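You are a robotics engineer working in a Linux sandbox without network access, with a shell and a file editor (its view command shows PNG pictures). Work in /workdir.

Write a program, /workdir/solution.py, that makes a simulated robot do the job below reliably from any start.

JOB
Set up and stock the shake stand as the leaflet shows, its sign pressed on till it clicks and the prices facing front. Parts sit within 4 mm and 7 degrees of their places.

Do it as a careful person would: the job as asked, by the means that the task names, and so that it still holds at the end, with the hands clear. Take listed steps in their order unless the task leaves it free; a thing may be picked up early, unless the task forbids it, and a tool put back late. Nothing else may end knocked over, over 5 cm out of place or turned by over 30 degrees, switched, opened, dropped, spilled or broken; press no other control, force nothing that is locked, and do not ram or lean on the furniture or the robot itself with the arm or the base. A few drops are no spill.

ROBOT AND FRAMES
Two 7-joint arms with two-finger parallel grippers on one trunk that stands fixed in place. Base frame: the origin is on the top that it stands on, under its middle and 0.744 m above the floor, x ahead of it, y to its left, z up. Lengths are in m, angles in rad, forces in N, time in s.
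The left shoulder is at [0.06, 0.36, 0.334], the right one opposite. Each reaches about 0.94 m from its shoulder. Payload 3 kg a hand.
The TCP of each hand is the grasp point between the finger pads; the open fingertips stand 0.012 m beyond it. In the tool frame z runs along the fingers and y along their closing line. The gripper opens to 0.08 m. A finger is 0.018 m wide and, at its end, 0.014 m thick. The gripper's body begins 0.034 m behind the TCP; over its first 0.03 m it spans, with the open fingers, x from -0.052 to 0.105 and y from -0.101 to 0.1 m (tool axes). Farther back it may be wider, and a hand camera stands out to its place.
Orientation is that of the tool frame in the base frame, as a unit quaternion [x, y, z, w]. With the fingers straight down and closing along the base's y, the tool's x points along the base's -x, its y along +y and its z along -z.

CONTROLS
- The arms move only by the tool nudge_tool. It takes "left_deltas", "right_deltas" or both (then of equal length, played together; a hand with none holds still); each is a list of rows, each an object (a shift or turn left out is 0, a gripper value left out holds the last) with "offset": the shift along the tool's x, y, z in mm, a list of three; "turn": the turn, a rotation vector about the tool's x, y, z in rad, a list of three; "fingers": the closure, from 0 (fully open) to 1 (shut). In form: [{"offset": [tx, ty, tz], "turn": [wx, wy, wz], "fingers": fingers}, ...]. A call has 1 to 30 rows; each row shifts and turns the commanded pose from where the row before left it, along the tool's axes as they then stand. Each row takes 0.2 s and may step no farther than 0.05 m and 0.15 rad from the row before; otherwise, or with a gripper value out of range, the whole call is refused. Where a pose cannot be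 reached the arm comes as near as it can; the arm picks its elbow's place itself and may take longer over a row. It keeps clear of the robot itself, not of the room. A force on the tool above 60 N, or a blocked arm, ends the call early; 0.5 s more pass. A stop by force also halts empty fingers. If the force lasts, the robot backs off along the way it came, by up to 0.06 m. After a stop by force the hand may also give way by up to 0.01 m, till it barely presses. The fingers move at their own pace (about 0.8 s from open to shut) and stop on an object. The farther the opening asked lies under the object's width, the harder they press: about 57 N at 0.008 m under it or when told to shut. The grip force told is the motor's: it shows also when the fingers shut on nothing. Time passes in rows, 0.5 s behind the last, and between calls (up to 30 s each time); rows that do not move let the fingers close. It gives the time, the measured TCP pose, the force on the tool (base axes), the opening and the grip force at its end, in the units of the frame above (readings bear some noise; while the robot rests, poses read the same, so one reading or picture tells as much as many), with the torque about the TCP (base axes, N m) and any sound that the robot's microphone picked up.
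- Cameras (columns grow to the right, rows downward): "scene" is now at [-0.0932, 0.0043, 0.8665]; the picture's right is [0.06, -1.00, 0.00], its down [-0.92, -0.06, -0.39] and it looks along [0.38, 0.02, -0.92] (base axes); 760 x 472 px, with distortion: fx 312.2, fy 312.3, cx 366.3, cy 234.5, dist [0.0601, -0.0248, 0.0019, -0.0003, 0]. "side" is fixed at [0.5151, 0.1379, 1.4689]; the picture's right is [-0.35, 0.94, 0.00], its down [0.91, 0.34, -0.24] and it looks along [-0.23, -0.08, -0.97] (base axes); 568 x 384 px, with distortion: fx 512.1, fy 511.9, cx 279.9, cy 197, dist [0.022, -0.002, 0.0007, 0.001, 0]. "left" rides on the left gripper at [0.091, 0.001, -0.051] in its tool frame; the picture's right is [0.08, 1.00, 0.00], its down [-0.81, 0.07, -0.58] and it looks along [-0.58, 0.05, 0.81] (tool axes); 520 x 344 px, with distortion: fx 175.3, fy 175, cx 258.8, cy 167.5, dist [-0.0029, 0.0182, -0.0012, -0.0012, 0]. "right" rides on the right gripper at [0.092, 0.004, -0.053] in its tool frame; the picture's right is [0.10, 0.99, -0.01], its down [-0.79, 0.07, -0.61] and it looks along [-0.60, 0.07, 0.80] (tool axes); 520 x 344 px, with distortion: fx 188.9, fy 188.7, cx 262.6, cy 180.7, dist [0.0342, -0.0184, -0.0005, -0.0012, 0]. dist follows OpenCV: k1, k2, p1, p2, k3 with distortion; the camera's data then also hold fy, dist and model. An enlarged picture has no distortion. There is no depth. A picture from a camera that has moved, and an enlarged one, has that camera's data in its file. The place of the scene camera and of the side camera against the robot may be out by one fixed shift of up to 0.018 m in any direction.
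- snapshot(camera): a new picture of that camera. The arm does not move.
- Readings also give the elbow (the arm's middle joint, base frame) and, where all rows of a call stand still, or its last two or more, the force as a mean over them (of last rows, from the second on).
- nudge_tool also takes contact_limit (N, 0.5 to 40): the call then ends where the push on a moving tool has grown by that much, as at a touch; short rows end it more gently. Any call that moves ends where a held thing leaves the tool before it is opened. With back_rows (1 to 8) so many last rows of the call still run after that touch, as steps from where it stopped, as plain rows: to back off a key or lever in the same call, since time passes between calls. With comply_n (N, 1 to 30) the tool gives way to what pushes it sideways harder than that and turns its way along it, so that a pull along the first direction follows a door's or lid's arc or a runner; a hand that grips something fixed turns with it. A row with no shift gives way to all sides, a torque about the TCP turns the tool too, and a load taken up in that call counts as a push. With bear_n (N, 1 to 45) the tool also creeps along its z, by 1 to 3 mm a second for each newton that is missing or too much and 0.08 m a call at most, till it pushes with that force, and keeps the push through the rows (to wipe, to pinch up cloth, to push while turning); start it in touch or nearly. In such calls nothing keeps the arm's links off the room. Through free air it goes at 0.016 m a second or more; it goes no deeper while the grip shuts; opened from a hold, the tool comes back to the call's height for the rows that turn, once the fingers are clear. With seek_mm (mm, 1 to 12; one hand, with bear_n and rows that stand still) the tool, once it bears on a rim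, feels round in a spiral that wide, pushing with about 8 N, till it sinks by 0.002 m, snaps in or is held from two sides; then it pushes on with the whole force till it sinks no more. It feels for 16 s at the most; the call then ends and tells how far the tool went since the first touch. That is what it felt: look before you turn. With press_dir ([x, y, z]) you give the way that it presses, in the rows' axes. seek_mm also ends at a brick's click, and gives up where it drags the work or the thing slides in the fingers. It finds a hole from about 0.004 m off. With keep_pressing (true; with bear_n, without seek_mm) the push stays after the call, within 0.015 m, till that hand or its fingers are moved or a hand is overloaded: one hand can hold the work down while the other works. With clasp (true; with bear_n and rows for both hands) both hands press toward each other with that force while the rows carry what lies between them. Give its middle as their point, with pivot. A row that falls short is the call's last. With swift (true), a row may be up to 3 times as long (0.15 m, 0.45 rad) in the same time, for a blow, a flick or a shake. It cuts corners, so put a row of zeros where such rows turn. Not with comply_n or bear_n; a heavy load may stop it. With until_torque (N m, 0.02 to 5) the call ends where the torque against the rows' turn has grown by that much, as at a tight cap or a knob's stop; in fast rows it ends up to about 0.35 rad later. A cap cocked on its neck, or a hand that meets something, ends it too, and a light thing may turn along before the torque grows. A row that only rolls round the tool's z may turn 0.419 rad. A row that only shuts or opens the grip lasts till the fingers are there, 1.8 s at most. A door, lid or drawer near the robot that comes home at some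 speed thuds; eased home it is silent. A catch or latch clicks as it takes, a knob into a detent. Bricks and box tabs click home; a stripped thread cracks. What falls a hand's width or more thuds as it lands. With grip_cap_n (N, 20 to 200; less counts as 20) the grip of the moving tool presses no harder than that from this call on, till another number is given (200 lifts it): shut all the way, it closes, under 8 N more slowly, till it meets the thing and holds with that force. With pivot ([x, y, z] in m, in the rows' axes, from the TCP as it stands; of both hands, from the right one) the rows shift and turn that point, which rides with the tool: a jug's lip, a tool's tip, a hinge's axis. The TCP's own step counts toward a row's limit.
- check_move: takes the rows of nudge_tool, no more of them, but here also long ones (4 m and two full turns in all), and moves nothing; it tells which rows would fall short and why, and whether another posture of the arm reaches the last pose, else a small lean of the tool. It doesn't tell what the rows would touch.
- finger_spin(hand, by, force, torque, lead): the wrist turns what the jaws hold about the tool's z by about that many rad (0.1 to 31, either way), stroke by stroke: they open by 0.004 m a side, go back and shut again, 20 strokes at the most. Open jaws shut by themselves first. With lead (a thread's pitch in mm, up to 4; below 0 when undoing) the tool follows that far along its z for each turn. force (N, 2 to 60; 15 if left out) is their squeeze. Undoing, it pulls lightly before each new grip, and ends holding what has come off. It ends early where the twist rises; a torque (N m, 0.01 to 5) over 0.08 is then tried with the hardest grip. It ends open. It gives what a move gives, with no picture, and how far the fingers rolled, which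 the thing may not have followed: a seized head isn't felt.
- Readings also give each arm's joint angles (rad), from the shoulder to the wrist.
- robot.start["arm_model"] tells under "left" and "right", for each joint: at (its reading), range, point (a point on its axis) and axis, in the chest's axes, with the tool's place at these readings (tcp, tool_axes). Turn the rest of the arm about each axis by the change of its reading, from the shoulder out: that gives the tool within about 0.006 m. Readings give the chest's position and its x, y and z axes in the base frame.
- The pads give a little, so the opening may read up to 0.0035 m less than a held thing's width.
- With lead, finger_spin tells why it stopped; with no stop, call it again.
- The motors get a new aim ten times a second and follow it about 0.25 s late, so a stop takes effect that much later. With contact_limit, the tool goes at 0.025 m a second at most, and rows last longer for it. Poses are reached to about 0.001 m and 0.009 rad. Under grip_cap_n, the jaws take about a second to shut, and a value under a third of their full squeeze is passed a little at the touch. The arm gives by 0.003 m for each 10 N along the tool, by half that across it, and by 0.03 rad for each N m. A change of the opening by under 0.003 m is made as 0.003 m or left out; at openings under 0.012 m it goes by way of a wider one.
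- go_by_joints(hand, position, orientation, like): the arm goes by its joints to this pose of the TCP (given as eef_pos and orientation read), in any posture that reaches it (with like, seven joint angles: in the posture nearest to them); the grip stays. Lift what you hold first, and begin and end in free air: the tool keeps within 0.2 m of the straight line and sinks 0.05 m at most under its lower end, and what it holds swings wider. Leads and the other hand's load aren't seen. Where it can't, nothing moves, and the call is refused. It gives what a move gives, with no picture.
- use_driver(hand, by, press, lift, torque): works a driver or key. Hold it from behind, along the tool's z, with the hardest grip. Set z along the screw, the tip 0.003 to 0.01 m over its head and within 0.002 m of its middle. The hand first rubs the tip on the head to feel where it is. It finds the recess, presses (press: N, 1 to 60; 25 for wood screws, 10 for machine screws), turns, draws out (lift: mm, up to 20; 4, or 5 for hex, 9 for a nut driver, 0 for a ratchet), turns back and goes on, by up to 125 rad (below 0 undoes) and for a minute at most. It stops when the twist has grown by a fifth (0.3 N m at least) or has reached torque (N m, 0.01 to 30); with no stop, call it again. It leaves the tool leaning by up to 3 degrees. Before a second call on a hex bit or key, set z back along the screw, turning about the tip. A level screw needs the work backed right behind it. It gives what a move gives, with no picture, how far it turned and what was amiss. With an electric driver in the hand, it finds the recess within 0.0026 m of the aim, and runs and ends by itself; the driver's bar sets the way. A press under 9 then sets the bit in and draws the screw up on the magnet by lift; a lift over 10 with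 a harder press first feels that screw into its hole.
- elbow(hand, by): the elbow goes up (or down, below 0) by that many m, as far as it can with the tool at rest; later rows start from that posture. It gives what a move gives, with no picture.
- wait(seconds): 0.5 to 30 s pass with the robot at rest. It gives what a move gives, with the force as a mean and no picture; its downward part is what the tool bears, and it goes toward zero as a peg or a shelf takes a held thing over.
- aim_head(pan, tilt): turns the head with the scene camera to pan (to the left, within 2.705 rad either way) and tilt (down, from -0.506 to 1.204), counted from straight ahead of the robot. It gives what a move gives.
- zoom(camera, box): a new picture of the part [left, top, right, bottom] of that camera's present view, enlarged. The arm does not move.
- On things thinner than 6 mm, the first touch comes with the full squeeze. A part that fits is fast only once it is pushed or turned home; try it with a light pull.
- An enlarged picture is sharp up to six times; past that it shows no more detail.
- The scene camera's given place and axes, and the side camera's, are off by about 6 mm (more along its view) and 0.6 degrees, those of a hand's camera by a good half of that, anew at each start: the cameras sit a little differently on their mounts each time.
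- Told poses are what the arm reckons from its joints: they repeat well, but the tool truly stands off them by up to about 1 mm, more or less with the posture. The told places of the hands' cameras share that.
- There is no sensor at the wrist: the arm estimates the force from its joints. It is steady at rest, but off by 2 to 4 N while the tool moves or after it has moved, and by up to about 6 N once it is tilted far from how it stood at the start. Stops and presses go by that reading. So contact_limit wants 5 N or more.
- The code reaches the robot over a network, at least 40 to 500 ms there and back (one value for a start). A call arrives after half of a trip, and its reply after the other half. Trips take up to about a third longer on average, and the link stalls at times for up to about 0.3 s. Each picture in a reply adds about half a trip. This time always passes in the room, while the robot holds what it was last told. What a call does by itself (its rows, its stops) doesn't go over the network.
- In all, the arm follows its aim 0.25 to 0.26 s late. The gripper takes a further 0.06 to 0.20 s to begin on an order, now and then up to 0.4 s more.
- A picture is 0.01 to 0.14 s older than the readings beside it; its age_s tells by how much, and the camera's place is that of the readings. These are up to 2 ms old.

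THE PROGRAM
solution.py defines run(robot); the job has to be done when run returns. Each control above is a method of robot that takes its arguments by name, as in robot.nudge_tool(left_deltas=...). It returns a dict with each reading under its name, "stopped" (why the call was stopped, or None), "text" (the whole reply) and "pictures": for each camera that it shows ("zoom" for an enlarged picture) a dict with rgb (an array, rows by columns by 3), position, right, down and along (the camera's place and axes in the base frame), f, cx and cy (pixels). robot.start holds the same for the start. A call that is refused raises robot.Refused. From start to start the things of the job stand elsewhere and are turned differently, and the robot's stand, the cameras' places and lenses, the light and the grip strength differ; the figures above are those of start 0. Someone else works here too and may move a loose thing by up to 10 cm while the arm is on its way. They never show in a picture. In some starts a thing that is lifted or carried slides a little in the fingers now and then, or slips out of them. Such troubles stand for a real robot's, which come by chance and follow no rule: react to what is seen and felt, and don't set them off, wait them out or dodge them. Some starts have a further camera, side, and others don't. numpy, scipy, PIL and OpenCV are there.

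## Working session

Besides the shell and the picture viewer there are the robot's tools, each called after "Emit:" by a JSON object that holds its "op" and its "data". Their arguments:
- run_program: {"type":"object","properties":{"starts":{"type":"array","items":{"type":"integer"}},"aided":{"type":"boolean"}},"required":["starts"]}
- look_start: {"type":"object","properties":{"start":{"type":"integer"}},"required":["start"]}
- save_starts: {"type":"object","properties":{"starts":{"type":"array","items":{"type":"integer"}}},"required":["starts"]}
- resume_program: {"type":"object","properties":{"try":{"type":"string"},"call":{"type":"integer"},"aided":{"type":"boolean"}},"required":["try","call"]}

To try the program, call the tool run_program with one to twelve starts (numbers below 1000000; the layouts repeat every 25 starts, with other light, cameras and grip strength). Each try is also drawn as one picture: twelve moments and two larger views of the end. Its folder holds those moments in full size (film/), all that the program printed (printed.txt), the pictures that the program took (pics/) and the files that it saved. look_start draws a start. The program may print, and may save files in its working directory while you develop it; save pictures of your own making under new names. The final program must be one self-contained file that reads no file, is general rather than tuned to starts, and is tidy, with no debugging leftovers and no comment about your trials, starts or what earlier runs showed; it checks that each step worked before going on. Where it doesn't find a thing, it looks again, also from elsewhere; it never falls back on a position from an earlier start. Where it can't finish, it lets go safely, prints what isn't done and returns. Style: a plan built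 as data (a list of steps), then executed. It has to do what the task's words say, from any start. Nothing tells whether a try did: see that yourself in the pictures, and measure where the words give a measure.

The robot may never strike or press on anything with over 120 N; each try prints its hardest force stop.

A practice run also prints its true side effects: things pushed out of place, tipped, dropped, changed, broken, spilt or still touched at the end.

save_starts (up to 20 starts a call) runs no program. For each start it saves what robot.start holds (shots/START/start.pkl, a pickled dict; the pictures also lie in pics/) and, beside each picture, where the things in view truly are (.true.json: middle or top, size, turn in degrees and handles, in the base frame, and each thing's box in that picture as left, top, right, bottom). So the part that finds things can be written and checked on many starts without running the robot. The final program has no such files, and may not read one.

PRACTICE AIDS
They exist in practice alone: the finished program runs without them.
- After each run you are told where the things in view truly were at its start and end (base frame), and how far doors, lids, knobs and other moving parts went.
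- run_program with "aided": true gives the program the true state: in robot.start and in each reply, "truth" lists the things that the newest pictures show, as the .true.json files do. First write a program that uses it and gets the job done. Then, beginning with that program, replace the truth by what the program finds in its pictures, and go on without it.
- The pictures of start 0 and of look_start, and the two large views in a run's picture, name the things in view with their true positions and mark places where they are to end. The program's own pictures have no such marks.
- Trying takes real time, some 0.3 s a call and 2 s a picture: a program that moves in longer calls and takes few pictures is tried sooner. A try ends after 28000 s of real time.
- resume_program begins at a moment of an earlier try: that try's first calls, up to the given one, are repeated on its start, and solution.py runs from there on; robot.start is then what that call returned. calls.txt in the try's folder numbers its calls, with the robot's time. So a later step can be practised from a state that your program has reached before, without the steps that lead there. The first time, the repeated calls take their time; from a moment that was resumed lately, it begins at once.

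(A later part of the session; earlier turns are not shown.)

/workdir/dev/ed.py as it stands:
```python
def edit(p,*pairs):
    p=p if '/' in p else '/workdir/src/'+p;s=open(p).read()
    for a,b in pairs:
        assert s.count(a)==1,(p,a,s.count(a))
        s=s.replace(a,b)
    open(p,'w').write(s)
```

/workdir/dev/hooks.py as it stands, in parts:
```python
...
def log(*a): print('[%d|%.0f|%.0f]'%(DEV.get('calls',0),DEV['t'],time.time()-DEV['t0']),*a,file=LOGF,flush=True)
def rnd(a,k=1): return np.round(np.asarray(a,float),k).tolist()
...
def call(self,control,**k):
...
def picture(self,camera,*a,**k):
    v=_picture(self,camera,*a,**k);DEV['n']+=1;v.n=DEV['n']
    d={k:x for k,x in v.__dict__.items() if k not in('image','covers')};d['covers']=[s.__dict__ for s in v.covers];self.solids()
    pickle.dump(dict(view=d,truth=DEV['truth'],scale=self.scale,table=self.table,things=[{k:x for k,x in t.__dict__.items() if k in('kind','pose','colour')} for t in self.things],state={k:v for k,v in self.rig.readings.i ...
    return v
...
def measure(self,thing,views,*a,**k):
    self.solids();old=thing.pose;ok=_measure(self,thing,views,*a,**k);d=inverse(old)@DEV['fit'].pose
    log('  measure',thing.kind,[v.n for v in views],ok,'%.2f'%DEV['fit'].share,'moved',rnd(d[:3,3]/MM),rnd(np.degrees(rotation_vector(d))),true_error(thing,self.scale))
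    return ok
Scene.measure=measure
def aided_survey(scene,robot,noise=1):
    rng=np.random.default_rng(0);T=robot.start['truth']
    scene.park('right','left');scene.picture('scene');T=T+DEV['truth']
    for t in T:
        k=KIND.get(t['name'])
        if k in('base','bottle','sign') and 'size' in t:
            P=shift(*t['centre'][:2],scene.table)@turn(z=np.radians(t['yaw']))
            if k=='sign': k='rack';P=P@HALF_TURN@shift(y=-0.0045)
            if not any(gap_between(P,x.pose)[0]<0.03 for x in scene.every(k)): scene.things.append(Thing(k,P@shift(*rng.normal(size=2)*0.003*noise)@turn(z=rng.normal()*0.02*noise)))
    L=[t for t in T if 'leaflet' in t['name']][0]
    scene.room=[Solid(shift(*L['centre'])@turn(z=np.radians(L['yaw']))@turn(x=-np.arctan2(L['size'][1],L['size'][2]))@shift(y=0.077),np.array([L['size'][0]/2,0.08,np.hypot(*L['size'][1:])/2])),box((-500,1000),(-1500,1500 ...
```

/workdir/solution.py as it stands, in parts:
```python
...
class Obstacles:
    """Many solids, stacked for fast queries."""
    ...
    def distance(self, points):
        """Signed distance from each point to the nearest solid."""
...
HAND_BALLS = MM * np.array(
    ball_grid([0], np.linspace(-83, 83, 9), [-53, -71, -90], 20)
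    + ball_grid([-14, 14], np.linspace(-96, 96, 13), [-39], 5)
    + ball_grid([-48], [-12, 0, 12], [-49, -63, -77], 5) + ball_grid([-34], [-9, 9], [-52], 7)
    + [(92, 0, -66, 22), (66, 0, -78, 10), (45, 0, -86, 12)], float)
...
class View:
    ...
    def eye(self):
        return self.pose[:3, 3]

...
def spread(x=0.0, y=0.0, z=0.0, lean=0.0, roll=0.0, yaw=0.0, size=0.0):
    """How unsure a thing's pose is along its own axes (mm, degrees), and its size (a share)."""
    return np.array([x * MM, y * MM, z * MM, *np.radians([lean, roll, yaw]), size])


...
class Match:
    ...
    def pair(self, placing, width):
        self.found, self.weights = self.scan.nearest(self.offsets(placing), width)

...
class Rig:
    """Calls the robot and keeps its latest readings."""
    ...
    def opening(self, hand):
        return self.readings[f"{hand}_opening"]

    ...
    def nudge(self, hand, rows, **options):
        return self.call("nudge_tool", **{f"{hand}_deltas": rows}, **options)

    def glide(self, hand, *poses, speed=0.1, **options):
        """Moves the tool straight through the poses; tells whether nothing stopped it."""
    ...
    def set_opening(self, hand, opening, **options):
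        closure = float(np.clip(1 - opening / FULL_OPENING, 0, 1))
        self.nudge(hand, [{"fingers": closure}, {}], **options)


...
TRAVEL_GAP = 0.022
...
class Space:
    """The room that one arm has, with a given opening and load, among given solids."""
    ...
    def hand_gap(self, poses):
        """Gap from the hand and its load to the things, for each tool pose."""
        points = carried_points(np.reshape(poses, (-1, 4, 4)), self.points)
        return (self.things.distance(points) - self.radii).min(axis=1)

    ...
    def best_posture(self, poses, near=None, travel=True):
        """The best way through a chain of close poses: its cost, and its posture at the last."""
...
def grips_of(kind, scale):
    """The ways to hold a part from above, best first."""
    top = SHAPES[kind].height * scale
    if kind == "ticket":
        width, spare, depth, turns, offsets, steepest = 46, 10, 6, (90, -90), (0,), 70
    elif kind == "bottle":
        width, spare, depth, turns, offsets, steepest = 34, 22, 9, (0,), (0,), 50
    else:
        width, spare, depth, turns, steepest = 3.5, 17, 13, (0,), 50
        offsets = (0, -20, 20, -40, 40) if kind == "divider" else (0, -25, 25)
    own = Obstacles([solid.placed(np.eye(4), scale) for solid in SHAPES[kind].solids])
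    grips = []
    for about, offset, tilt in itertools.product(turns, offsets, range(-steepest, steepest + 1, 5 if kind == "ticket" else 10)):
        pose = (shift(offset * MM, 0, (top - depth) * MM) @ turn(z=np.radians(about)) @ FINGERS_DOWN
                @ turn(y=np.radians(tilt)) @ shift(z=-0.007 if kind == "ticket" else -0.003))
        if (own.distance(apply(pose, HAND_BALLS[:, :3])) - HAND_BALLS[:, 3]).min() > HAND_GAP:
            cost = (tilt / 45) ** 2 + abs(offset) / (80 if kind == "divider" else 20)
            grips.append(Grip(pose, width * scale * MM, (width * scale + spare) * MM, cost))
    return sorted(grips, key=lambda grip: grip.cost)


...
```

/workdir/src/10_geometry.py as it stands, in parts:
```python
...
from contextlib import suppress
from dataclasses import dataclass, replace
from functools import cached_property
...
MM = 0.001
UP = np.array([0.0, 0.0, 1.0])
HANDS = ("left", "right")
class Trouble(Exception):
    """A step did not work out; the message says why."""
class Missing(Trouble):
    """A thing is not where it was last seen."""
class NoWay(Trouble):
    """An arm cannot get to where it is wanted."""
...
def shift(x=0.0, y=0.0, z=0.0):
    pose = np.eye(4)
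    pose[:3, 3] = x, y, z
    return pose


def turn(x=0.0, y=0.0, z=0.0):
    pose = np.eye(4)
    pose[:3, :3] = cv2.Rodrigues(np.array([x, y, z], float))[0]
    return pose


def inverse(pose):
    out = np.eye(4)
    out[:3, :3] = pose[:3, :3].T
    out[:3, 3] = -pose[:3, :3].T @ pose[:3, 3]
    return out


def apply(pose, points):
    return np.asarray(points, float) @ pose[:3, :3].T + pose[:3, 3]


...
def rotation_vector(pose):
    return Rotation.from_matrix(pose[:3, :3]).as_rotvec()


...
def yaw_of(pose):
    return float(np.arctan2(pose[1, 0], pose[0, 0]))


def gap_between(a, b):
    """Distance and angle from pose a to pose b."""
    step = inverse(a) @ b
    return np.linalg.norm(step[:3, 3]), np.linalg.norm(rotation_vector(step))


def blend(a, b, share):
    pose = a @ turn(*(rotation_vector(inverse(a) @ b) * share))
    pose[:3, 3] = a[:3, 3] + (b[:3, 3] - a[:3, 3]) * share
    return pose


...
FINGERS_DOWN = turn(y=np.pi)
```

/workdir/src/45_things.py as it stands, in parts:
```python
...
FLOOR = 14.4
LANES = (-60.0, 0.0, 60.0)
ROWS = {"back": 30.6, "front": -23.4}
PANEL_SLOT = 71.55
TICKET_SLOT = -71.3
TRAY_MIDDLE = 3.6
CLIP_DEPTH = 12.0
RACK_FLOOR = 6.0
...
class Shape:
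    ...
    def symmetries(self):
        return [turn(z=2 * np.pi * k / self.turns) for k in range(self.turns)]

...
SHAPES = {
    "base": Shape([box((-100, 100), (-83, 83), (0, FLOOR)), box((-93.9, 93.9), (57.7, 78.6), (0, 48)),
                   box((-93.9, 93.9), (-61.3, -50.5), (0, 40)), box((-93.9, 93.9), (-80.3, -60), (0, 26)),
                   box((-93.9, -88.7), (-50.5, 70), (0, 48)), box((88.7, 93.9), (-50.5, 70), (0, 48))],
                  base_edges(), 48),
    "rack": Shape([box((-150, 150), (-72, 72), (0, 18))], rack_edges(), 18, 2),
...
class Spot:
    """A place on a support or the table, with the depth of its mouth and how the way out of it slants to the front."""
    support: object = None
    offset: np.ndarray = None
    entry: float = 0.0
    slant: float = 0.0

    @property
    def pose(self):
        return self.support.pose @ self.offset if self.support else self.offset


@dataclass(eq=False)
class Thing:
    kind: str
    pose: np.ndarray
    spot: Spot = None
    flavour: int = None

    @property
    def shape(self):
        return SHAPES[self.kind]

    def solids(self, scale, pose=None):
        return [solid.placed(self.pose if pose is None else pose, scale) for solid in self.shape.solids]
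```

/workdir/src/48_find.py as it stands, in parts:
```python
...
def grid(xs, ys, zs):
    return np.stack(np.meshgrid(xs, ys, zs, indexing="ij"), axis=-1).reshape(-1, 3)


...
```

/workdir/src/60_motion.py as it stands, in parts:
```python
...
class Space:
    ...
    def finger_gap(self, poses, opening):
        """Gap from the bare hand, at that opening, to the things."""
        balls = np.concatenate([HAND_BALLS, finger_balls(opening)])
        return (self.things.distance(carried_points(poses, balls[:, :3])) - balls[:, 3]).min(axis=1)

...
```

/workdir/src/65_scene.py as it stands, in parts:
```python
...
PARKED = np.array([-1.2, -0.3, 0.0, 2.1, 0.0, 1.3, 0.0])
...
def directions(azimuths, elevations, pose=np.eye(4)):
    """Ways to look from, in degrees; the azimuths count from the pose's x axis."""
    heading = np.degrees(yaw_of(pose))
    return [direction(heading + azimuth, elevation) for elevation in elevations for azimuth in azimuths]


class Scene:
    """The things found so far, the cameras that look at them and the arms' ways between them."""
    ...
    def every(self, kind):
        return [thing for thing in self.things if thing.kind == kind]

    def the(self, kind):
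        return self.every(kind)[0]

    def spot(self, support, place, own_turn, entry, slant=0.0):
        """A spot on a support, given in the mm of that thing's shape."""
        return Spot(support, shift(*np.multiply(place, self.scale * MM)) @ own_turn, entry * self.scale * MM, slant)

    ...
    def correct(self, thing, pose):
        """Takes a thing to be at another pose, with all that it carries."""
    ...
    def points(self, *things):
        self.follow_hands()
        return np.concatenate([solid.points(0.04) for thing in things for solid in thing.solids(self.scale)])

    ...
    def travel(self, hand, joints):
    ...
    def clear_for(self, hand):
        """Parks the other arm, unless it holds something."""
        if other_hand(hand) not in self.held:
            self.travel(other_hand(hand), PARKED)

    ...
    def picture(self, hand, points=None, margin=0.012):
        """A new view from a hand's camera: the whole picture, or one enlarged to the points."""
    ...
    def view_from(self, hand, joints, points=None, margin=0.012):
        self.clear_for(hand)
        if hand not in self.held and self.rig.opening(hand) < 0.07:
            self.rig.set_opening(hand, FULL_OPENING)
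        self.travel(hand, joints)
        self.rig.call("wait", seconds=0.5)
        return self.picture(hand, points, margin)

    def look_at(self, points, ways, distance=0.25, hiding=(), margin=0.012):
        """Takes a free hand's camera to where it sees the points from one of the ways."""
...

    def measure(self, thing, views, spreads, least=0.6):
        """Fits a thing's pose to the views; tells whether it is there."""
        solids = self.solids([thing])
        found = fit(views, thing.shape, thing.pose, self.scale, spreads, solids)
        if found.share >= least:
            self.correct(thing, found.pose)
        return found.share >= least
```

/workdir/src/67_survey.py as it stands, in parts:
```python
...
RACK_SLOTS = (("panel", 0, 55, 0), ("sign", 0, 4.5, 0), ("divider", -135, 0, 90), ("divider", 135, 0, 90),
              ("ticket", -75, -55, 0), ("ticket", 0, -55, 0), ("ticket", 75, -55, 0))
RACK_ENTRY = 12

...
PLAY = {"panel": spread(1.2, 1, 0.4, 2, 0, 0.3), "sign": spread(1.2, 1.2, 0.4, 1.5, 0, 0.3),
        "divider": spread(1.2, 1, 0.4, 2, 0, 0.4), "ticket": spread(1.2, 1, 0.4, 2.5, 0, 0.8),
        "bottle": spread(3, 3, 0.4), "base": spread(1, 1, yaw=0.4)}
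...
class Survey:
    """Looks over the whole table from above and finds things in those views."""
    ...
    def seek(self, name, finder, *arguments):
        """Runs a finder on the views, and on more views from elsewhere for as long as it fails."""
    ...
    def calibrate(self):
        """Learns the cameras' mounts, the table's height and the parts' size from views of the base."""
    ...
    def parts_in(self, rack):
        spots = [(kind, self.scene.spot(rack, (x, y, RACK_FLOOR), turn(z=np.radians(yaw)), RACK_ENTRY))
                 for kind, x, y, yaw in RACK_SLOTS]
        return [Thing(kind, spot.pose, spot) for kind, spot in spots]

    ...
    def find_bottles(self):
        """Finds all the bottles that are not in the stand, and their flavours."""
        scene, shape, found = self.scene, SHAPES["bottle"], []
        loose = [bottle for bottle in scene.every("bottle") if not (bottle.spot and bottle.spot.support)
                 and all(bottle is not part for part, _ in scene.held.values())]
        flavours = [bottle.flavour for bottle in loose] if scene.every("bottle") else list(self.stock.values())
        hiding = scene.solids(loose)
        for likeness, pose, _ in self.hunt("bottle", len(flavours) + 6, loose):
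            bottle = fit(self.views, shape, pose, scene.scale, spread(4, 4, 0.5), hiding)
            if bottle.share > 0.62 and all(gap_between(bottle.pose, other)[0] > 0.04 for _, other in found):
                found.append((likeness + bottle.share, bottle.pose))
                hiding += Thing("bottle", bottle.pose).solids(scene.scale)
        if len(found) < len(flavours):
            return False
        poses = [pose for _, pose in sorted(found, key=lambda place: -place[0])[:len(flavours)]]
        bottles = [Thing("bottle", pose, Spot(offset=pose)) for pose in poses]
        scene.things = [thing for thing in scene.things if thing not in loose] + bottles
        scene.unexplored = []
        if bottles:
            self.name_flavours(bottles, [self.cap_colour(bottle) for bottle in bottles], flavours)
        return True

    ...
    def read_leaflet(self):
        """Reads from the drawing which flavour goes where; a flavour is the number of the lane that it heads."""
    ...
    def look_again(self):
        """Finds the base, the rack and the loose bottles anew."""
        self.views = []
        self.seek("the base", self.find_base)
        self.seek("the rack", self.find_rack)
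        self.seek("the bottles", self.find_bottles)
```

```bash
cd /workdir && python - <<'E'
exec(open('dev/ed.py').read())
edit('45_things.py',('''    """A place on a support or the table, with the depth of its mouth and how the way out of it slants to the front."""
    support: object = None
    offset: np.ndarray = None
    entry: float = 0.0
    slant: float = 0.0
''','''    """A place on a support or on the table. The way out (mm) has its first corner just over the place's mouth."""
    offset: np.ndarray
    support: object = None
    way_out: tuple = ((0, 0, 15),)
'''),('''if self.support else self.offset
''','''if self.support else self.offset

    @property
    def corners(self):
        return apply(turn(z=yaw_of(self.support.pose) if self.support else 0), self.way_out) * MM
'''))
edit('65_scene.py',('own_turn, entry, slant=0.0):','own_turn, way_out):'),
('Spot(support, shift(*np.multiply(place, self.scale * MM)) @ own_turn, entry * self.scale * MM, slant)','Spot(shift(*np.multiply(place, self.scale * MM)) @ own_turn, support, way_out)'),
('''least=0.6):''','''least=0.6, firmness=0.3):'''),
('''        if found.share >= least:
            self.correct(thing, found.pose)
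        return found.share >= least''','''        there = found.share >= least and found.firmness >= firmness
        if there:
            self.correct(thing, found.pose)
        return there'''))
edit('67_survey.py',('RACK_ENTRY = 12','OUT_OF_RACK = ((0, 0, 15),)'),('RACK_ENTRY))','OUT_OF_RACK))'),('Spot(offset=pose)','Spot(pose)'))
E
cat > src/70_grasps.py <<'E'


# ---------------------------------------------------------------------------
# Choosing how to take a part from where it is to where it goes
# ---------------------------------------------------------------------------

HAND_GAP = 0.0025


@dataclass
class Grip:
    """The tool's pose in the part's frame, the width that it holds, and the openings to take and to let go."""
    pose: np.ndarray
    width: float
    opening: float
    release: float
    cost: float


# For each kind, in mm and degrees: the width held, the spare opening to take and to let go, the
# pads' depths under the top, the hand's turns about the upright, its offsets along the part, its tilts.
HOLDS = {
    "panel": (3, 17, 11, (22, 13), (0,), (0, -25, 25), range(-50, 51, 10)),
    "sign": (4, 17, 10, (22, 13), (0,), (0, -25, 25), range(-50, 51, 10)),
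    "divider": (3, 17, 11, (22, 13), (0,), (0, -20, 20, -40, 40), range(-50, 51, 10)),
    "ticket": (46, 10, 4, (13, 6), (90, -90), (0,), range(-70, 71, 5)),
    "bottle": (34, 22, 8, (12,), (0,), (0,), range(-50, 51, 10)),
}


def grips_of(kind, scale):
    """The ways to hold a part from above, best first."""
    width, to_take, to_release, depths, *choices = HOLDS[kind]
    own, grips = Obstacles(Thing(kind, np.eye(4)).solids(scale)), []
    for depth, about, offset, tilt in itertools.product(depths, *choices):
        pose = (shift(offset * MM, 0, (SHAPES[kind].height * scale - depth) * MM) @ turn(z=np.radians(about))
                @ FINGERS_DOWN @ turn(y=np.radians(tilt)) @ shift(z=-0.007 if kind == "ticket" else -0.003))
        if (own.distance(apply(pose, HAND_BALLS[:, :3])) - HAND_BALLS[:, 3]).min() > HAND_GAP:
            cost = (tilt / 45) ** 2 + abs(offset) / (80 if kind == "divider" else 20) + (depths[0] - depth) / 10
            grips.append(Grip(pose, *(width * scale + np.array([0, to_take, to_release])) * MM, cost))
    return sorted(grips, key=lambda grip: grip.cost)


@dataclass
class Approach:
    """A way in to a part's pose: the part's turn, offsets from there outward, and the posture at the outer end."""
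    cost: float = np.inf
    turn: np.ndarray = None
    offsets: np.ndarray = None
    joints: np.ndarray = None

    def __bool__(self):
        return self.joints is not None


def best_approach(space, spot, turns, grip, opening, near=None):
    """The best way to a spot for the empty and the loaded hand, over the part's like turns."""
    best, corners = Approach(), spot.corners
    inner = np.concatenate([np.linspace(a, b, 3, endpoint=False) for a, b in zip([np.zeros(3), *corners], corners)])
    offsets = np.concatenate([inner, corners[-1] + np.outer(np.arange(0, 0.18, 0.015), UP)])
    for own_turn in turns:
        poses = np.array([spot.pose @ own_turn @ grip.pose] * len(offsets))
        poses[:, :3, 3] += offsets
        if space.finger_gap(poses[:1], opening)[0] < HAND_GAP:
            continue
        gaps = space.finger_gap(poses, opening)
        top = np.argmax((space.hand_gap(poses) > TRAVEL_GAP) & (offsets[:, 2] >= max(corners[-1, 2], 0.055)))
        if not top or gaps[:top].min() < HAND_GAP:
            continue
        cost, joints = space.best_posture(poses[[*range(0, top, 3), top]], near)
        cost += max(0.0, 1 - gaps[:top].min() / 0.008)
        if cost < best.cost:
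            best = Approach(cost, own_turn, np.array([*corners, offsets[top]]), joints)
    return best


@dataclass
class Move:
    """One hand's way to take a part and to set it on a spot."""
    cost: float = np.inf
    hand: str = None
    part: Thing = None
    grip: Grip = None
    taking: Approach = None
    spot: Spot = None

    def __bool__(self):
        return self.hand is not None


def working_space(scene, hand, part, grip):
    """The room for handling a part with the other arm parked. Fingers may brush a ticket, which gives way."""
    solids = scene.room() + scene.solids(scene.every("ticket") if part.kind == "ticket" else [part])
    return Space(scene.rig, hand, solids, part.solids(scene.scale, inverse(grip.pose)), PARKED)


def best_move(scene, part, source, spot):
    """The best move of a part from one spot to another."""
    best, turns = Move(), part.shape.symmetries()
    for grip, hand in itertools.product(grips_of(part.kind, scene.scale), HANDS):
        if grip.cost + 1.0 > best.cost:
            break
        space = working_space(scene, hand, part, grip)
        setting = best_approach(space, spot, turns, grip, grip.release)
        if grip.cost + setting.cost < best.cost:
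            taking = best_approach(space, source, turns, grip, grip.opening, setting.joints)
            if grip.cost + setting.cost + taking.cost < best.cost:
                best = Move(grip.cost + setting.cost + taking.cost, hand, part, grip, taking, spot)
    return best


def as_it_stands(part):
    """The spot that a part is on, at the very pose that it has."""
    return replace(part.spot, offset=part.spot.offset @ inverse(part.spot.pose) @ part.pose)


def resting_spots(scene, part):
    """Free spots where a part can be set down, to be taken again in another way."""
    if part.kind == "bottle":
        spots = [Spot(shift(*place)) for place in grid([0.22, 0.32, 0.42], np.linspace(-0.3, 0.3, 7), [scene.table])]
        room = Obstacles(scene.furniture + scene.solids([part]))
        return [spot for spot in spots if room.distance(spot.pose[:3, 3]) > 0.07]
    slots = [scene.spot(scene.the("rack"), (x, y, RACK_FLOOR), turn(z=np.radians(yaw + extra)), OUT_OF_RACK)
             for kind, x, y, yaw in RACK_SLOTS if kind == part.kind for extra in (0, 180)[:3 - part.shape.turns]]
    return [slot for slot in slots
            if all(gap_between(slot.pose, other.pose)[0] > 0.03 for other in scene.every(part.kind) if other is not part)]


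def next_move(scene, parts, spot):
    """The best move that brings one of the parts to the spot, or else to where it can be taken there from."""
    best = min((best_move(scene, part, as_it_stands(part), spot) for part in parts), key=lambda move: move.cost)
    if best:
        return best
    for part in parts:
        onward = [(best_move(scene, part, rest, spot).cost, rest) for rest in resting_spots(scene, part)]
        for cost, rest in sorted(onward, key=lambda pair: pair[0]):
            move = np.isfinite(cost) and best_move(scene, part, as_it_stands(part), rest)
            if move:
                return move
    raise NoWay(f"no hand can take the {parts[0].kind} to its place")
E
cat > src/80_handling.py <<'E'


# ---------------------------------------------------------------------------
# Taking, carrying and setting down
# ---------------------------------------------------------------------------

TOUCH = 8.0

# How a part may sit in the fingers after a good grip, and after it has slid in them.
SNUG = {"ticket": spread(0.2, 0.8, 0.5, 2, 0, 0), "bottle": spread(0.8, 0.3, 0.5, 0.2, 0.4, 0),
        **dict.fromkeys(("panel", "sign", "divider"), spread(1.5, 0.25, 0.5, 0.1, 0.3, 0.1))}
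SLID = {"ticket": spread(0.3, 4, 6, 8, 0.3, 0.3),
        **dict.fromkeys(("panel", "sign", "divider", "bottle"), spread(5, 0.5, 7, 0.2, 4, 0.2))}

# Sideways offsets (mm) of the tries to get a part into a mouth.
PROBES = ((0, 0), (0, 0), (0, 1.3), (0, -1.3), (1.5, 0), (-1.5, 0))


class Handler:
    """Carries out moves, and checks each stage by sight and touch."""

    def __init__(self, scene):
        self.scene, self.rig = scene, scene.rig

    def take(self, move):
        scene, rig, hand, part, grip = self.scene, self.rig, move.hand, move.part, move.grip
        expected = part.pose
        view = scene.view_from(hand, move.taking.joints, scene.points(part))
        if not scene.measure(part, [view], PLAY[part.kind]) or gap_between(expected, part.pose)[0] > 0.008:
            raise Missing(f"the {part.kind} is no longer where it was")
        tool = part.pose @ move.taking.turn @ grip.pose
        way = [shift(*offset) @ tool for offset in move.taking.offsets]
        rig.set_opening(hand, grip.opening)
        rig.glide(hand, *way[::-1], tool, contact_limit=TOUCH)
        if gap_between(rig.pose(hand), tool)[0] < 0.003:
            rig.set_opening(hand, 0)
        if not self.holds(hand, grip):
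            rig.set_opening(hand, max(grip.opening, rig.opening(hand)))
            rig.glide(hand, *[pose for pose in way if pose[2, 3] > rig.pose(hand)[2, 3]] or way[-1:])
            raise Missing(f"the fingers did not get the {part.kind}")
        slip = inverse(tool) @ rig.pose(hand)
        pose = grip.pose @ shift(slip[0, 3], 0, slip[2, 3]) @ turn(y=rotation_vector(slip)[1])
        scene.held[hand] = part, replace(grip, pose=pose)
        part.origin, part.spot = as_it_stands(part), None
        rig.glide(hand, way[0], speed=0.04) and rig.glide(hand, *way[1:], speed=0.08)
        self.expect_held(hand)

    def holds(self, hand, grip):
        return -min(0.0035, 0.6 * grip.width) < self.rig.opening(hand) - grip.width < 0.0035

    def expect_held(self, hand):
        part, grip = self.scene.held[hand]
        if not self.holds(hand, grip):
            raise Trouble(f"the {part.kind} slipped out of the fingers")

    def carry(self, hand, spot):
        """Takes the held part to where the way in to the spot begins."""
        part, grip = self.scene.held[hand]
        approach = best_approach(working_space(self.scene, hand, part, grip), spot, part.shape.symmetries(),
                                 grip, grip.release, self.rig.joints(hand))
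        if not approach:
            raise NoWay(f"the {part.kind} cannot be set down as it is held")
        self.scene.clear_for(hand)
        self.scene.travel(hand, approach.joints)
        self.rig.call("wait", seconds=0.5)
        self.expect_held(hand)
        return approach

    def sits_as_taken(self, hand):
        """Measures the held part with the hand's own camera; tells whether it has kept its place in the fingers."""
        scene, (part, _) = self.scene, self.scene.held[hand]
        view, expected = scene.picture(hand, scene.points(part)), part.pose
        return scene.measure(part, [view], SNUG[part.kind], 0.65, 0.4) and gap_between(expected, part.pose)[0] < 0.003

    def measure_hold(self, hand):
        """Measures the held part with both cameras, the other hand's from the side."""
        scene, (part, _) = self.scene, self.scene.held[hand]
        views = [scene.picture(hand, scene.points(part), 0.025)]
        with suppress(NoWay):
            ways = directions((55, 90, 125, -55, -90, -125), (15, 35), self.rig.pose(hand))
            views.append(scene.look_at(scene.points(part), ways, 0.3, scene.solids([part]), 0.025))
        scene.measure(part, views[-1:], SLID[part.kind])
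        scene.measure(part, views, SNUG[part.kind])

    def set_down(self, hand, spot):
        """Brings the held part down on a spot, lets go of it there and draws back."""
        scene, rig, (part, _) = self.scene, self.rig, self.scene.held[hand]
        clips = part.kind == "sign" and spot.support.kind == "panel"
        approach = self.carry(hand, spot)
        for number, probe in enumerate(PROBES):
            if not self.sits_as_taken(hand) or number == 1:
                self.measure_hold(hand)
                approach = self.carry(hand, spot)
            self.check_support(hand, spot)
            grip = scene.held[hand][1]
            tool = spot.pose @ shift(*np.multiply(probe, MM)) @ approach.turn @ grip.pose
            way = [shift(*offset) @ tool for offset in approach.offsets]
            rig.sounds = ""
            down = self.lower(hand, tool, way, 0.002 * clips) and (not clips or self.press_home(hand, tool))
            self.expect_held(hand)
            if down:
                rig.set_opening(hand, grip.release)
                del scene.held[hand]
                part.pose, part.spot = spot.pose, spot
            rig.glide(hand, *[pose for pose in way[:-1] if pose[2, 3] > rig.pose(hand)[2, 3]], way[-1], speed=0.06)
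            if down:
                return
        raise Trouble(f"the {part.kind} does not go into its place")

    def check_support(self, hand, spot):
        """Measures the base or the rack from where the hand now is."""
        scene, support = self.scene, spot.support
        while support and support.spot:
            support = support.spot.support
        if support and not scene.measure(support, [scene.picture(hand, scene.points(support))], PLAY["base"], 0.5):
            view = scene.look_at(scene.points(support), directions(range(0, 360, 45), (40, 60)), 0.33,
                                 scene.solids([support]))
            scene.clear_for(hand)
            if not scene.measure(support, [view], PLAY["base"], 0.5):
                raise Missing(f"the {support.kind} is no longer where it was")

    def lower(self, hand, tool, way, beyond):
        """Goes down a way by touch; tells whether the part got well into the mouth."""
        rig, mouth = self.rig, way[0]
        if not rig.glide(hand, *way[::-1], contact_limit=1.5 * TOUCH):
            return False
        trim = blend(np.eye(4), inverse(rig.pose(hand)) @ mouth, 0.8)
        rig.glide(hand, mouth @ trim, shift(z=-beyond) @ tool @ trim, contact_limit=TOUCH, speed=0.025)
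        depth, before = mouth[2, 3] - tool[2, 3] - 0.003, np.inf
        while 0.002 < (height := rig.pose(hand)[2, 3] - tool[2, 3]) < before - 0.0008:
            rig.glide(hand, shift(z=-height) @ rig.pose(hand), contact_limit=TOUCH, speed=0.025)
            before = height
        return height < 0.45 * depth

    def press_home(self, hand, tool):
        """Presses the sign down, each time harder, till it clicks."""
        rig = self.rig
        for force in (16, 26, 36, 45):
            if "snap" in rig.sounds or rig.pose(hand)[2, 3] < tool[2, 3] - 0.004:
                break
            rig.nudge(hand, [{}] * 8, bear_n=force, press_dir=(-rig.pose(hand)[2, :3]).tolist())
            rig.aims[hand] = rig.pose(hand)
        return "snap" in rig.sounds
E
cat > src/90_plan.py <<'E'


# ---------------------------------------------------------------------------
# The job
# ---------------------------------------------------------------------------

TRIES = 5
WITHIN = 0.003, np.radians(5)
QUARTER_TURN = turn(z=np.pi / 2)


@dataclass(eq=False)
class Seat:
    """A part's place in the stand: on what, where (mm), how turned, the way out, and its cap in the drawing.

    The part is let go at the release pose, counted from its place.
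    """
    name: str
    kind: str
    support: str
    place: tuple
    way_out: tuple
    drawn: tuple = None
    turn: np.ndarray = field(default_factory=shift)
    release: np.ndarray = field(default_factory=shift)


def stand_seats():
    """The parts' places, in the order of the leaflet."""
    sides = ("left", "middle", "right")
    seats = [Seat("back panel", "panel", "base", (0, PANEL_SLOT, FLOOR), ((0, 0, 38),)),
             Seat("sign", "sign", "panel", (0, 0, 150 - CLIP_DEPTH), ((0, 0, 16), (0, 0, 30), (0, -28, 70)))]
    seats += [Seat(f"{side} divider", "divider", "base", (x, TRAY_MIDDLE, FLOOR),
                   ((0, 0, 38), (0, 0, 52), (0, -28, 92)), turn=QUARTER_TURN)
              for side, x in (("left", -30), ("right", 30))]
    seats += [Seat(f"{row} {sides[lane]} bottle", "bottle", "base", (x, y, FLOOR),
                   ((0, 0, 38), (0, -24, 82)), (row, lane))
              for row, y in ROWS.items() for lane, x in enumerate(LANES)]
    seats += [Seat(f"{sides[1 + out]} ticket", "ticket", "base", (LANES[1 + out], TICKET_SLOT, FLOOR),
                   ((0, 0, 13), (3.5 * out, 0, 15), (3.5 * out, 0, 24), (3.5 * out, -12, 64)), ("front", 1 + out),
                   release=shift(0.3 * MM * out, 0, (1 + 1.5 * abs(out)) * MM) @ turn(y=0.045 * out))
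              for out in (0, -1, 1)]
    return seats


class Job:
    """The actions that the plan's steps name."""

    def __init__(self, robot):
        self.rig = Rig(robot)
        self.scene = Scene(self.rig)
        self.survey = Survey(self.scene)
        self.handler = Handler(self.scene)
        self.filled = {}

    def find_things(self):
        for hand in HANDS:
            self.rig.glide(hand, shift(-0.14, 0, 0.08) @ self.rig.pose(hand), speed=0.2)
        survey = self.survey
        survey.seek("the leaflet", survey.find_leaflet)
        survey.seek("the base", survey.find_base)
        survey.calibrate()
        survey.read_leaflet()
        survey.seek("the rack", survey.find_rack)
        survey.seek("the bottles", survey.find_bottles)

    def read_tickets(self):
        self.survey.read_tickets()

    def spot_of(self, seat):
        return self.scene.spot(self.scene.the(seat.support), seat.place, seat.turn @ seat.release, seat.way_out)

    def fill(self, seat):
        """Brings a fitting part to a seat, and sees that it sits there."""
        scene, spot = self.scene, self.spot_of(seat)
        parts = [self.filled[seat]] if seat in self.filled else [
            part for part in scene.every(seat.kind)
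            if part.flavour == self.survey.stock.get(seat.drawn) and part not in self.filled.values()]
        for _ in range(3):
            move = next_move(scene, parts, spot)
            self.handler.take(move)
            self.filled.pop(seat, None)
            self.handler.set_down(move.hand, move.spot)
            view = scene.picture(move.hand, scene.points(move.part))
            if move.spot is spot:
                self.filled[seat] = move.part
                if self.sits(seat, [view]) or self.sits(seat, self.side_views(move.part)):
                    return
            else:
                scene.measure(move.part, [view], PLAY[seat.kind])
            parts = [move.part]
        raise Trouble(f"the {seat.name} does not sit in its place")

    def side_views(self, part):
        """Views of a part in the stand from its left and from its right."""
        scene = self.scene
        return [scene.look_at(scene.points(part), directions(azimuths, (45, 65), scene.the("base").pose), 0.27,
                              scene.solids([part])) for azimuths in ((-65, -35, 35, 65), (-115, -145, 145, 115))]

    def sits(self, seat, views):
        scene, part = self.scene, self.filled[seat]
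        place = self.spot_of(seat).pose @ inverse(seat.release)
        middle = shift(z=part.shape.height / 2 * scene.scale * MM)
        return (scene.measure(part, views, PLAY[part.kind] + spread(z=1))
                and all(np.less(gap_between(place @ middle, part.pose @ middle), WITHIN)))

    def measure_panel(self):
        panel = self.scene.the("panel")
        views = self.side_views(panel)
        self.scene.measure(self.scene.the("base"), views, PLAY["base"])
        if not self.scene.measure(panel, views, PLAY["panel"]):
            raise Missing("the panel is not in its slot")

    def clear_hands(self):
        for hand in HANDS:
            self.scene.travel(hand, PARKED)

    def recover(self, trouble):
        """Gets back to empty hands and a known table."""
        scene = self.scene
        if isinstance(trouble, Missing):
            self.survey.look_again()
        for hand, (part, grip) in list(scene.held.items()):
            if self.handler.holds(hand, grip):
                self.handler.set_down(hand, part.origin)
            else:
                del scene.held[hand]
                part.pose, part.spot = part.origin.pose, part.origin
                self.survey.look_again()


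@dataclass
class Step:
    title: str
    action: object
    arguments: tuple = ()


def make_plan():
    panel, sign, *others = stand_seats()
    stock, tickets = others[:-len(LANES)], others[-len(LANES):]
    return [Step("find the parts and read the leaflet", Job.find_things),
            Step("stand the back panel in the base", Job.fill, (panel,)),
            Step("see how the panel stands", Job.measure_panel),
            Step("press the sign on till it clicks", Job.fill, (sign,)),
            *[Step(f"put in the {seat.name}", Job.fill, (seat,)) for seat in stock],
            Step("read the price tickets", Job.read_tickets),
            *[Step(f"put in the {seat.name}, price to the front", Job.fill, (seat,)) for seat in tickets],
            Step("take the hands clear", Job.clear_hands)]


def carry_out(job, step):
    for tries_left in reversed(range(TRIES)):
        try:
            return step.action(job, *step.arguments)
        except Trouble as trouble:
            print(f"{step.title}: {trouble}")
            job.recover(trouble)
            if not tries_left:
                raise


def run(robot):
    job, plan = Job(robot), make_plan()
    for number, step in enumerate(plan):
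        try:
            carry_out(job, step)
        except Trouble as trouble:
            print(f"Stopped, because {trouble}. Not done: {'; '.join(later.title for later in plan[number:])}.")
            return
    print("The stand is set up and stocked.")
E
sed -i 's/^from dataclasses import dataclass, replace/from dataclasses import dataclass, field, replace/' src/10_geometry.py
python - <<'E'
exec(open('/workdir/dev/ed.py').read())
edit('45_things.py',('''    flavour: int = None
''','''    origin: Spot = None
    flavour: int = None
'''))
s=open('/workdir/dev/hooks.py').read()
s=s[:s.index('def aided_survey')]
s=s.replace("if k in('kind','pose','colour')","if k in('kind','pose','flavour')").replace("'%.2f'%DEV['fit'].share,","'%.2f/%.2f'%(DEV['fit'].share,DEV['fit'].firmness),").replace("[:110]","[:200].replace('the force on the tool changed by as much as was asked','touch').split('; the commanded')[0]")
s+='''
def wrap(owner,name,before=None,after=None):
    f=getattr(owner,name) if isinstance(owner,type) else owner[name]
    def g(*a,**k):
        if before: log(name,*before(*a,**k))
        r=f(*a,**k)
        if after: log(name,'->',*after(r,*a,**k))
        return r
    setattr(owner,name,g) if isinstance(owner,type) else owner.__setitem__(name,g)
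_print=print
def print(*a,**k):
    _print(*a,**k)
    if 'file' not in k: log('PRINT',*a)
def P(p): return rnd(p[:3,3]/MM,0),round(np.degrees(yaw_of(p)))
wrap(globals(),'carry_out',lambda j,s:['=====',s.title])
wrap(globals(),'hunt',None,lambda r,v,kind,*a:[kind,[('%.2f'%c,*P(p)[0][:2]) for c,p,s in r[:8]]])
wrap(globals(),'next_move',None,lambda m,sc,parts,spot:[m.hand,m.part.kind,m.part.flavour,'cost %.2f grip %.2f'%(m.cost,m.grip.cost),'direct' if m.spot is spot else ('VIA',P(m.spot.pose))])
wrap(Survey,'fit_base',None,lambda f,s,v,*a:[v.n,'%.2f'%f.share,P(f.pose),'%.3f'%f.scale])
wrap(Survey,'stocked_share',None,lambda r,*a:['%.2f'%r])
wrap(Survey,'calibrate',None,lambda r,s:[s.scene.scale,s.scene.table,{h:(rnd(m[:3,3]/MM),rnd(rotation_vector(m)*1000)) for h,m in s.scene.mounts.items()}])
wrap(Survey,'read_leaflet',None,lambda r,s:['%.2f'%DEV['fit'].share,rnd(np.exp(s.lane_colours),0),list(s.stock.values())])
wrap(Survey,'name_flavours',None,lambda r,s,parts,c,f:[(p.flavour,P(p.pose),rnd(x,2)) for p,x in zip(parts,c)])
wrap(Handler,'lower',None,lambda r,s,h,tool,way,b:[r,'left',rnd((s.rig.pose(h)-tool)[:3,3]@s.scene.the('base').pose[:3,:3]/MM),'open',s.rig.opening(h),'F',s.rig.readings[h+'_contact_force']])
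wrap(Handler,'take',None,lambda r,s,m:[s.rig.opening(m.hand),'%.4f'%m.grip.width,s.rig.readings[m.hand+'_grip_force']])
wrap(Handler,'measure_hold',lambda s,h:['HOLD'])
_run=run
def run(robot):
    try: _run(robot)
    except Exception: log('CRASH',traceback.format_exc())
'''
open('/workdir/dev/hooks.py','w').write(s)
E
cat > mk <<'E'
#!/bin/sh
cd /workdir && cat src/*.py dev/hooks.py "$@" > solution.py && python -m py_compile solution.py && rm -rf __pycache__
E
chmod +x mk; ./mk; python -m pyflakes solution.py 2>&1 | head
```

```text
python3.13: No module named pyflakes
```

Emit:
{"op": "run_program", "data": {"starts": [105,1,3,106], "aided": true}}

```text
start 105: the program ran to its end; ended at 1329 s after 697 calls; force stops 0; side effects: none; picture: runs/022_start105/film.png
truly, at the start (base frame, m): stand base middle [0.392, -0.178, 0.02], turned 106.0 degrees; punched back panel middle [0.503, 0.143, 0.073], turned -70.0 degrees; lane divider middle [0.416, 0.244, 0.03], turned 110.0 degrees; lane divider middle [0.502, 0.01, 0.03], turned 110.0 degrees; price ticket middle [0.411, 0.109, 0.023], turned 110.0 degrees; shake bottle middle [0.248, -0.358, 0.055], turned 93.0 degrees; shake bottle middle [0.172, -0.616, 0.055], turned -103.0 degrees; price ticket middle [0.435, 0.044, 0.023], turned 110.0 degrees; shake bottle middle [0.293, -0.434, 0.055], turned -85.0 degrees; shake bottle middle [0.347, -0.507, 0.055], turned 24.0 degrees; price ticket middle [0.387, 0.174, 0.023], turned 110.0 degrees; shake bottle middle [0.378, -0.662, 0.055], turned 5.0 degrees; shake bottle middle [0.421, -0.383, 0.055], turned 109.0 degrees; header sign middle [0.463, 0.129, 0.03], turned 110.0 degrees; stand leaflet middle [0.63, -0.555, 0.14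], turned -90.0 degrees; slotted block middle [0.459, 0.127, 0.006], turned -70.0 degrees
truly, at the end (base frame, m): stand base middle [0.392, -0.178, 0.02], turned 106.0 degrees; punched back panel middle [0.328, -0.196, 0.08], turned -74.0 degrees; lane divider middle [0.383, -0.151, 0.038], turned 106.0 degrees; lane divider middle [0.397, -0.205, 0.038], turned 105.0 degrees; price ticket middle [0.472, -0.214, 0.03], turned 105.0 degrees; shake bottle middle [0.429, -0.226, 0.068], turned 107.0 degrees; shake bottle middle [0.379, -0.238, 0.068], turned -54.0 degrees; price ticket middle [0.456, -0.161, 0.03], turned 105.0 degrees; shake bottle middle [0.414, -0.172, 0.068], turned -40.0 degrees; shake bottle middle [0.364, -0.187, 0.068], turned 71.0 degrees; price ticket middle [0.441, -0.106, 0.03], turned 106.0 degrees; shake bottle middle [0.35, -0.133, 0.068], turned 81.0 degrees; shake bottle middle [0.399, -0.118, 0.068], turned 125.0 degrees; header sign middle [0.325, -0.197, 0.167], turned 106.0 degrees; yellow trigger middle [0.324, 0.548, 0.144], turned to -0.0 degrees (shut 0.0, open 20.0); yellow-collared spray head middle [0.324, 0.52, 0.097], turned -90.0 degrees
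truly, parts that move: yellow trigger turns from 0 (shut) to 20 (open) degrees: -0 at the start, -0 to -0 on the way, -0 at the end; blue trigger turns from 0 (shut) to 20 (open) degrees: -0 at the start, -0 to -0 on the way, -0 at the end; stapler arm turns from 0 (shut) to 9 (open) degrees: -0 at the start, -0 to -0 on the way, -0 at the end
put in the right divider: go_by_joints was refused: it found no way there; nothing moved
put in the left ticket, price to the front: the ticket cannot be set down as it is held
put in the left ticket, price to the front: the ticket cannot be set down as it is held
put in the left ticket, price to the front: the ticket cannot be set down as it is held
put in the left ticket, price to the front: the ticket cannot be set down as it is held
The stand is set up and stocked.

start 1: the program ran to its end; ended at 476 s after 277 calls; force stops 0; side effects: shake sign is still touched; picture: runs/022_start1/film.png
truly, at the start (base frame, m): stand base middle [0.378, 0.145, 0.023], turned -81.0 degrees; punched back panel middle [0.334, 0.434, 0.08], turned -103.0 degrees; lane divider middle [0.314, 0.577, 0.034], turned 77.0 degrees; lane divider middle [0.255, 0.313, 0.034], turned 77.0 degrees; price ticket middle [0.231, 0.457, 0.026], turned 77.0 degrees; shake bottle middle [0.303, -0.187, 0.061], turned 69.0 degrees; shake bottle middle [0.31, -0.1, 0.061], turned 39.0 degrees; price ticket middle [0.214, 0.384, 0.026], turned 77.0 degrees; shake bottle middle [0.162, -0.279, 0.061], turned 133.0 degrees; shake bottle middle [0.157, 0.057, 0.061], turned 171.0 degrees; price ticket middle [0.247, 0.53, 0.026], turned 77.0 degrees; shake bottle middle [0.148, -0.056, 0.061], turned -143.0 degrees; shake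 bottle middle [0.372, -0.028, 0.061], turned 98.0 degrees; header sign middle [0.289, 0.444, 0.034], turned 77.0 degrees; stand leaflet middle [0.599, -0.169, 0.138], turned -89.0 degrees; stapler arm middle [0.642, -0.571, 0.037], turned to -0.0 degrees (shut 0.0, open 9.0)
truly, at the end (base frame, m): stand base middle [0.37, 0.146, 0.023], turned -81.0 degrees; punched back panel middle [0.409, 0.153, 0.139], turned -81.0 degrees; lane divider middle [0.313, 0.577, 0.034], turned 77.0 degrees; lane divider middle [0.252, 0.314, 0.034], turned 77.0 degrees; price ticket middle [0.229, 0.458, 0.026], turned 77.0 degrees; shake bottle middle [0.303, -0.187, 0.061], turned 69.0 degrees; shake bottle middle [0.31, -0.1, 0.061], turned 39.0 degrees; price ticket middle [0.212, 0.385, 0.026], turned 77.0 degrees; shake bottle middle [0.162, -0.279, 0.061], turned 133.0 degrees; shake bottle middle [0.157, 0.057, 0.061], turned 171.0 degrees; price ticket middle [0.246, 0.531, 0.026], turned 77.0 degrees; shake bottle middle [0.148, -0.056, 0.061], turned -143.0 degrees; shake bottle middle [0.372, -0.028, 0.061], turned 98.0 degrees; header sign middle [0.407, 0.152, 0.233], turned -81.0 degrees; slotted block middle [0.282, 0.445, 0.008], turned -103.0 degrees; stand leaflet middle [0.596, -0.172, 0.138], turned -90.0 degrees
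truly, parts that move: stapler arm turns from 0 (shut) to 9 (open) degrees: -0 at the start, -0 to -0 on the way, -0 at the end
press the sign on till it clicks: the sign is no longer where it was
press the sign on till it clicks: the sign does not go into its place
Stopped, because the sign does not go into its place. Not done: press the sign on till it clicks; put in the left divider; put in the right divider; put in the back left bottle; put in the back middle bottle; put in the back right bottle; put in the front left bottle; put in the front middle bottle; put in the front right bottle; read the price tickets; put in the middle ticket, price to the front; put in the left ticket, price to the front; put in the right ticket, price to the front; take the hands clear.

start 3: the program ran to its end; ended at 334 s after 184 calls; force stops 0; side effects: none; picture: runs/022_start3/film.png
truly, at the start (base frame, m): stand base middle [0.4, 0.125, 0.015], turned 0.0 degrees; punched back panel middle [0.375, 0.404, 0.071], turned -87.0 degrees; lane divider middle [0.317, 0.535, 0.026], turned 93.0 degrees; lane divider middle [0.332, 0.268, 0.026], turned 93.0 degrees; price ticket middle [0.27, 0.398, 0.018], turned 93.0 degrees; shake bottle middle [0.398, -0.167, 0.053], turned 34.0 degrees; shake bottle middle [0.221, -0.007, 0.053], turned -12.0 degrees; price ticket middle [0.274, 0.324, 0.018], turned 93.0 degrees; shake bottle middle [0.099, -0.167, 0.053], turned 17.0 degrees; shake bottle middle [0.205, -0.259, 0.053], turned 100.0 degrees; price ticket middle [0.266, 0.472, 0.018], turned 93.0 degrees; shake bottle middle [0.314, -0.051, 0.053], turned 154.0 degrees; shake bottle middle [0.361, -0.289, 0.053], turned 79.0 degrees; header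 sign middle [0.329, 0.402, 0.026], turned 93.0 degrees; stand leaflet middle [0.628, -0.252, 0.135], turned -91.0 degrees; calculator middle [0.677, 0.495, 0.001], turned -72.0 degrees
truly, at the end (base frame, m): stand base middle [0.4, 0.125, 0.015], turned 0.0 degrees; punched back panel middle [0.375, 0.404, 0.071], turned -87.0 degrees; lane divider middle [0.317, 0.535, 0.026], turned 93.0 degrees; lane divider middle [0.332, 0.268, 0.026], turned 93.0 degrees; price ticket middle [0.27, 0.398, 0.018], turned 93.0 degrees; shake bottle middle [0.398, -0.167, 0.053], turned 34.0 degrees; shake bottle middle [0.221, -0.007, 0.053], turned -12.0 degrees; price ticket middle [0.274, 0.324, 0.018], turned 93.0 degrees; shake bottle middle [0.099, -0.167, 0.053], turned 17.0 degrees; shake bottle middle [0.205, -0.259, 0.053], turned 100.0 degrees; price ticket middle [0.266, 0.472, 0.018], turned 93.0 degrees; shake bottle middle [0.314, -0.051, 0.053], turned 154.0 degrees; shake bottle middle [0.361, -0.289, 0.053], turned 79.0 degrees; header sign middle [0.329, 0.402, 0.026], turned 93.0 degrees; slotted block middle [0.324, 0.401, 0.0], turned -87.0 degrees; yellow-collared spray head middle [0.36, 0.813, 0.09], turned -92.0 degrees
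truly, parts that move: stapler arm turns from 0 (shut) to 9 (open) degrees: -0 at the start, -0 to -0 on the way, -0 at the end
find the parts and read the leaflet: cannot find the rack
Stopped, because cannot find the rack. Not done: find the parts and read the leaflet; stand the back panel in the base; see how the panel stands; press the sign on till it clicks; put in the left divider; put in the right divider; put in the back left bottle; put in the back middle bottle; put in the back right bottle; put in the front left bottle; put in the front middle bottle; put in the front right bottle; read the price tickets; put in the middle ticket, price to the front; put in the left ticket, price to the front; put in the right ticket, price to the front; take the hands clear.

start 106: the program ran to its end; ended at 476 s after 226 calls; force stops 0; side effects: none; picture: runs/022_start106/film.png
truly, at the start (base frame, m): stand base middle [0.385, 0.128, 0.016], turned 139.0 degrees; punched back panel middle [0.402, 0.468, 0.073], turned -67.0 degrees; lane divider middle [0.302, 0.572, 0.027], turned 113.0 degrees; lane divider middle [0.408, 0.324, 0.027], turned 113.0 degrees; price ticket middle [0.304, 0.426, 0.019], turned 113.0 degrees; shake bottle middle [0.366, -0.072, 0.054], turned -141.0 degrees; shake bottle middle [0.233, -0.083, 0.054], turned 93.0 degrees; price ticket middle [0.334, 0.357, 0.019], turned 113.0 degrees; shake bottle middle [0.407, -0.253, 0.054], turned -32.0 degrees; shake bottle middle [0.278, -0.166, 0.054], turned 71.0 degrees; price ticket middle [0.275, 0.495, 0.019], turned 113.0 degrees; shake bottle middle [0.211, -0.338, 0.054], turned -172.0 degrees; shake bottle middle [0.18, 0.026, 0.054], turned -172.0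 degrees; header sign middle [0.359, 0.45, 0.027], turned 113.0 degrees; stand leaflet middle [0.585, -0.25, 0.124], turned -92.0 degrees; calculator middle [0.645, 0.561, 0.002], turned -28.0 degrees
truly, at the end (base frame, m): stand base middle [0.385, 0.128, 0.016], turned 139.0 degrees; punched back panel middle [0.402, 0.468, 0.073], turned -67.0 degrees; lane divider middle [0.302, 0.572, 0.027], turned 113.0 degrees; lane divider middle [0.408, 0.324, 0.027], turned 113.0 degrees; price ticket middle [0.304, 0.426, 0.019], turned 113.0 degrees; shake bottle middle [0.366, -0.072, 0.054], turned -141.0 degrees; shake bottle middle [0.233, -0.083, 0.054], turned 93.0 degrees; price ticket middle [0.334, 0.357, 0.019], turned 113.0 degrees; shake bottle middle [0.407, -0.253, 0.054], turned -32.0 degrees; shake bottle middle [0.278, -0.166, 0.054], turned 71.0 degrees; price ticket middle [0.275, 0.495, 0.019], turned 113.0 degrees; shake bottle middle [0.211, -0.338, 0.054], turned -172.0 degrees; shake bottle middle [0.18, 0.026, 0.054], turned -172.0 degrees; header sign middle [0.359, 0.45, 0.027], turned 113.0 degrees; slotted block middle [0.355, 0.448, 0.001], turned -67.0 degrees; calculator middle [0.645, 0.561, 0.002], turned -28.0 degrees
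truly, parts that move: stapler arm turns from 0 (shut) to 9 (open) degrees: -0 at the start, -0 to -0 on the way, -0 at the end
stand the back panel in the base: the panel is no longer where it was
stand the back panel in the base: the panel is no longer where it was
stand the back panel in the base: the panel is no longer where it was
stand the back panel in the base: the panel is no longer where it was
stand the back panel in the base: the panel is no longer where it was
Stopped, because the panel is no longer where it was. Not done: stand the back panel in the base; see how the panel stands; press the sign on till it clicks; put in the left divider; put in the right divider; put in the back left bottle; put in the back middle bottle; put in the back right bottle; put in the front left bottle; put in the front middle bottle; put in the front right bottle; read the price tickets; put in the middle ticket, price to the front; put in the left ticket, price to the front; put in the right ticket, price to the front; take the hands clear.
```

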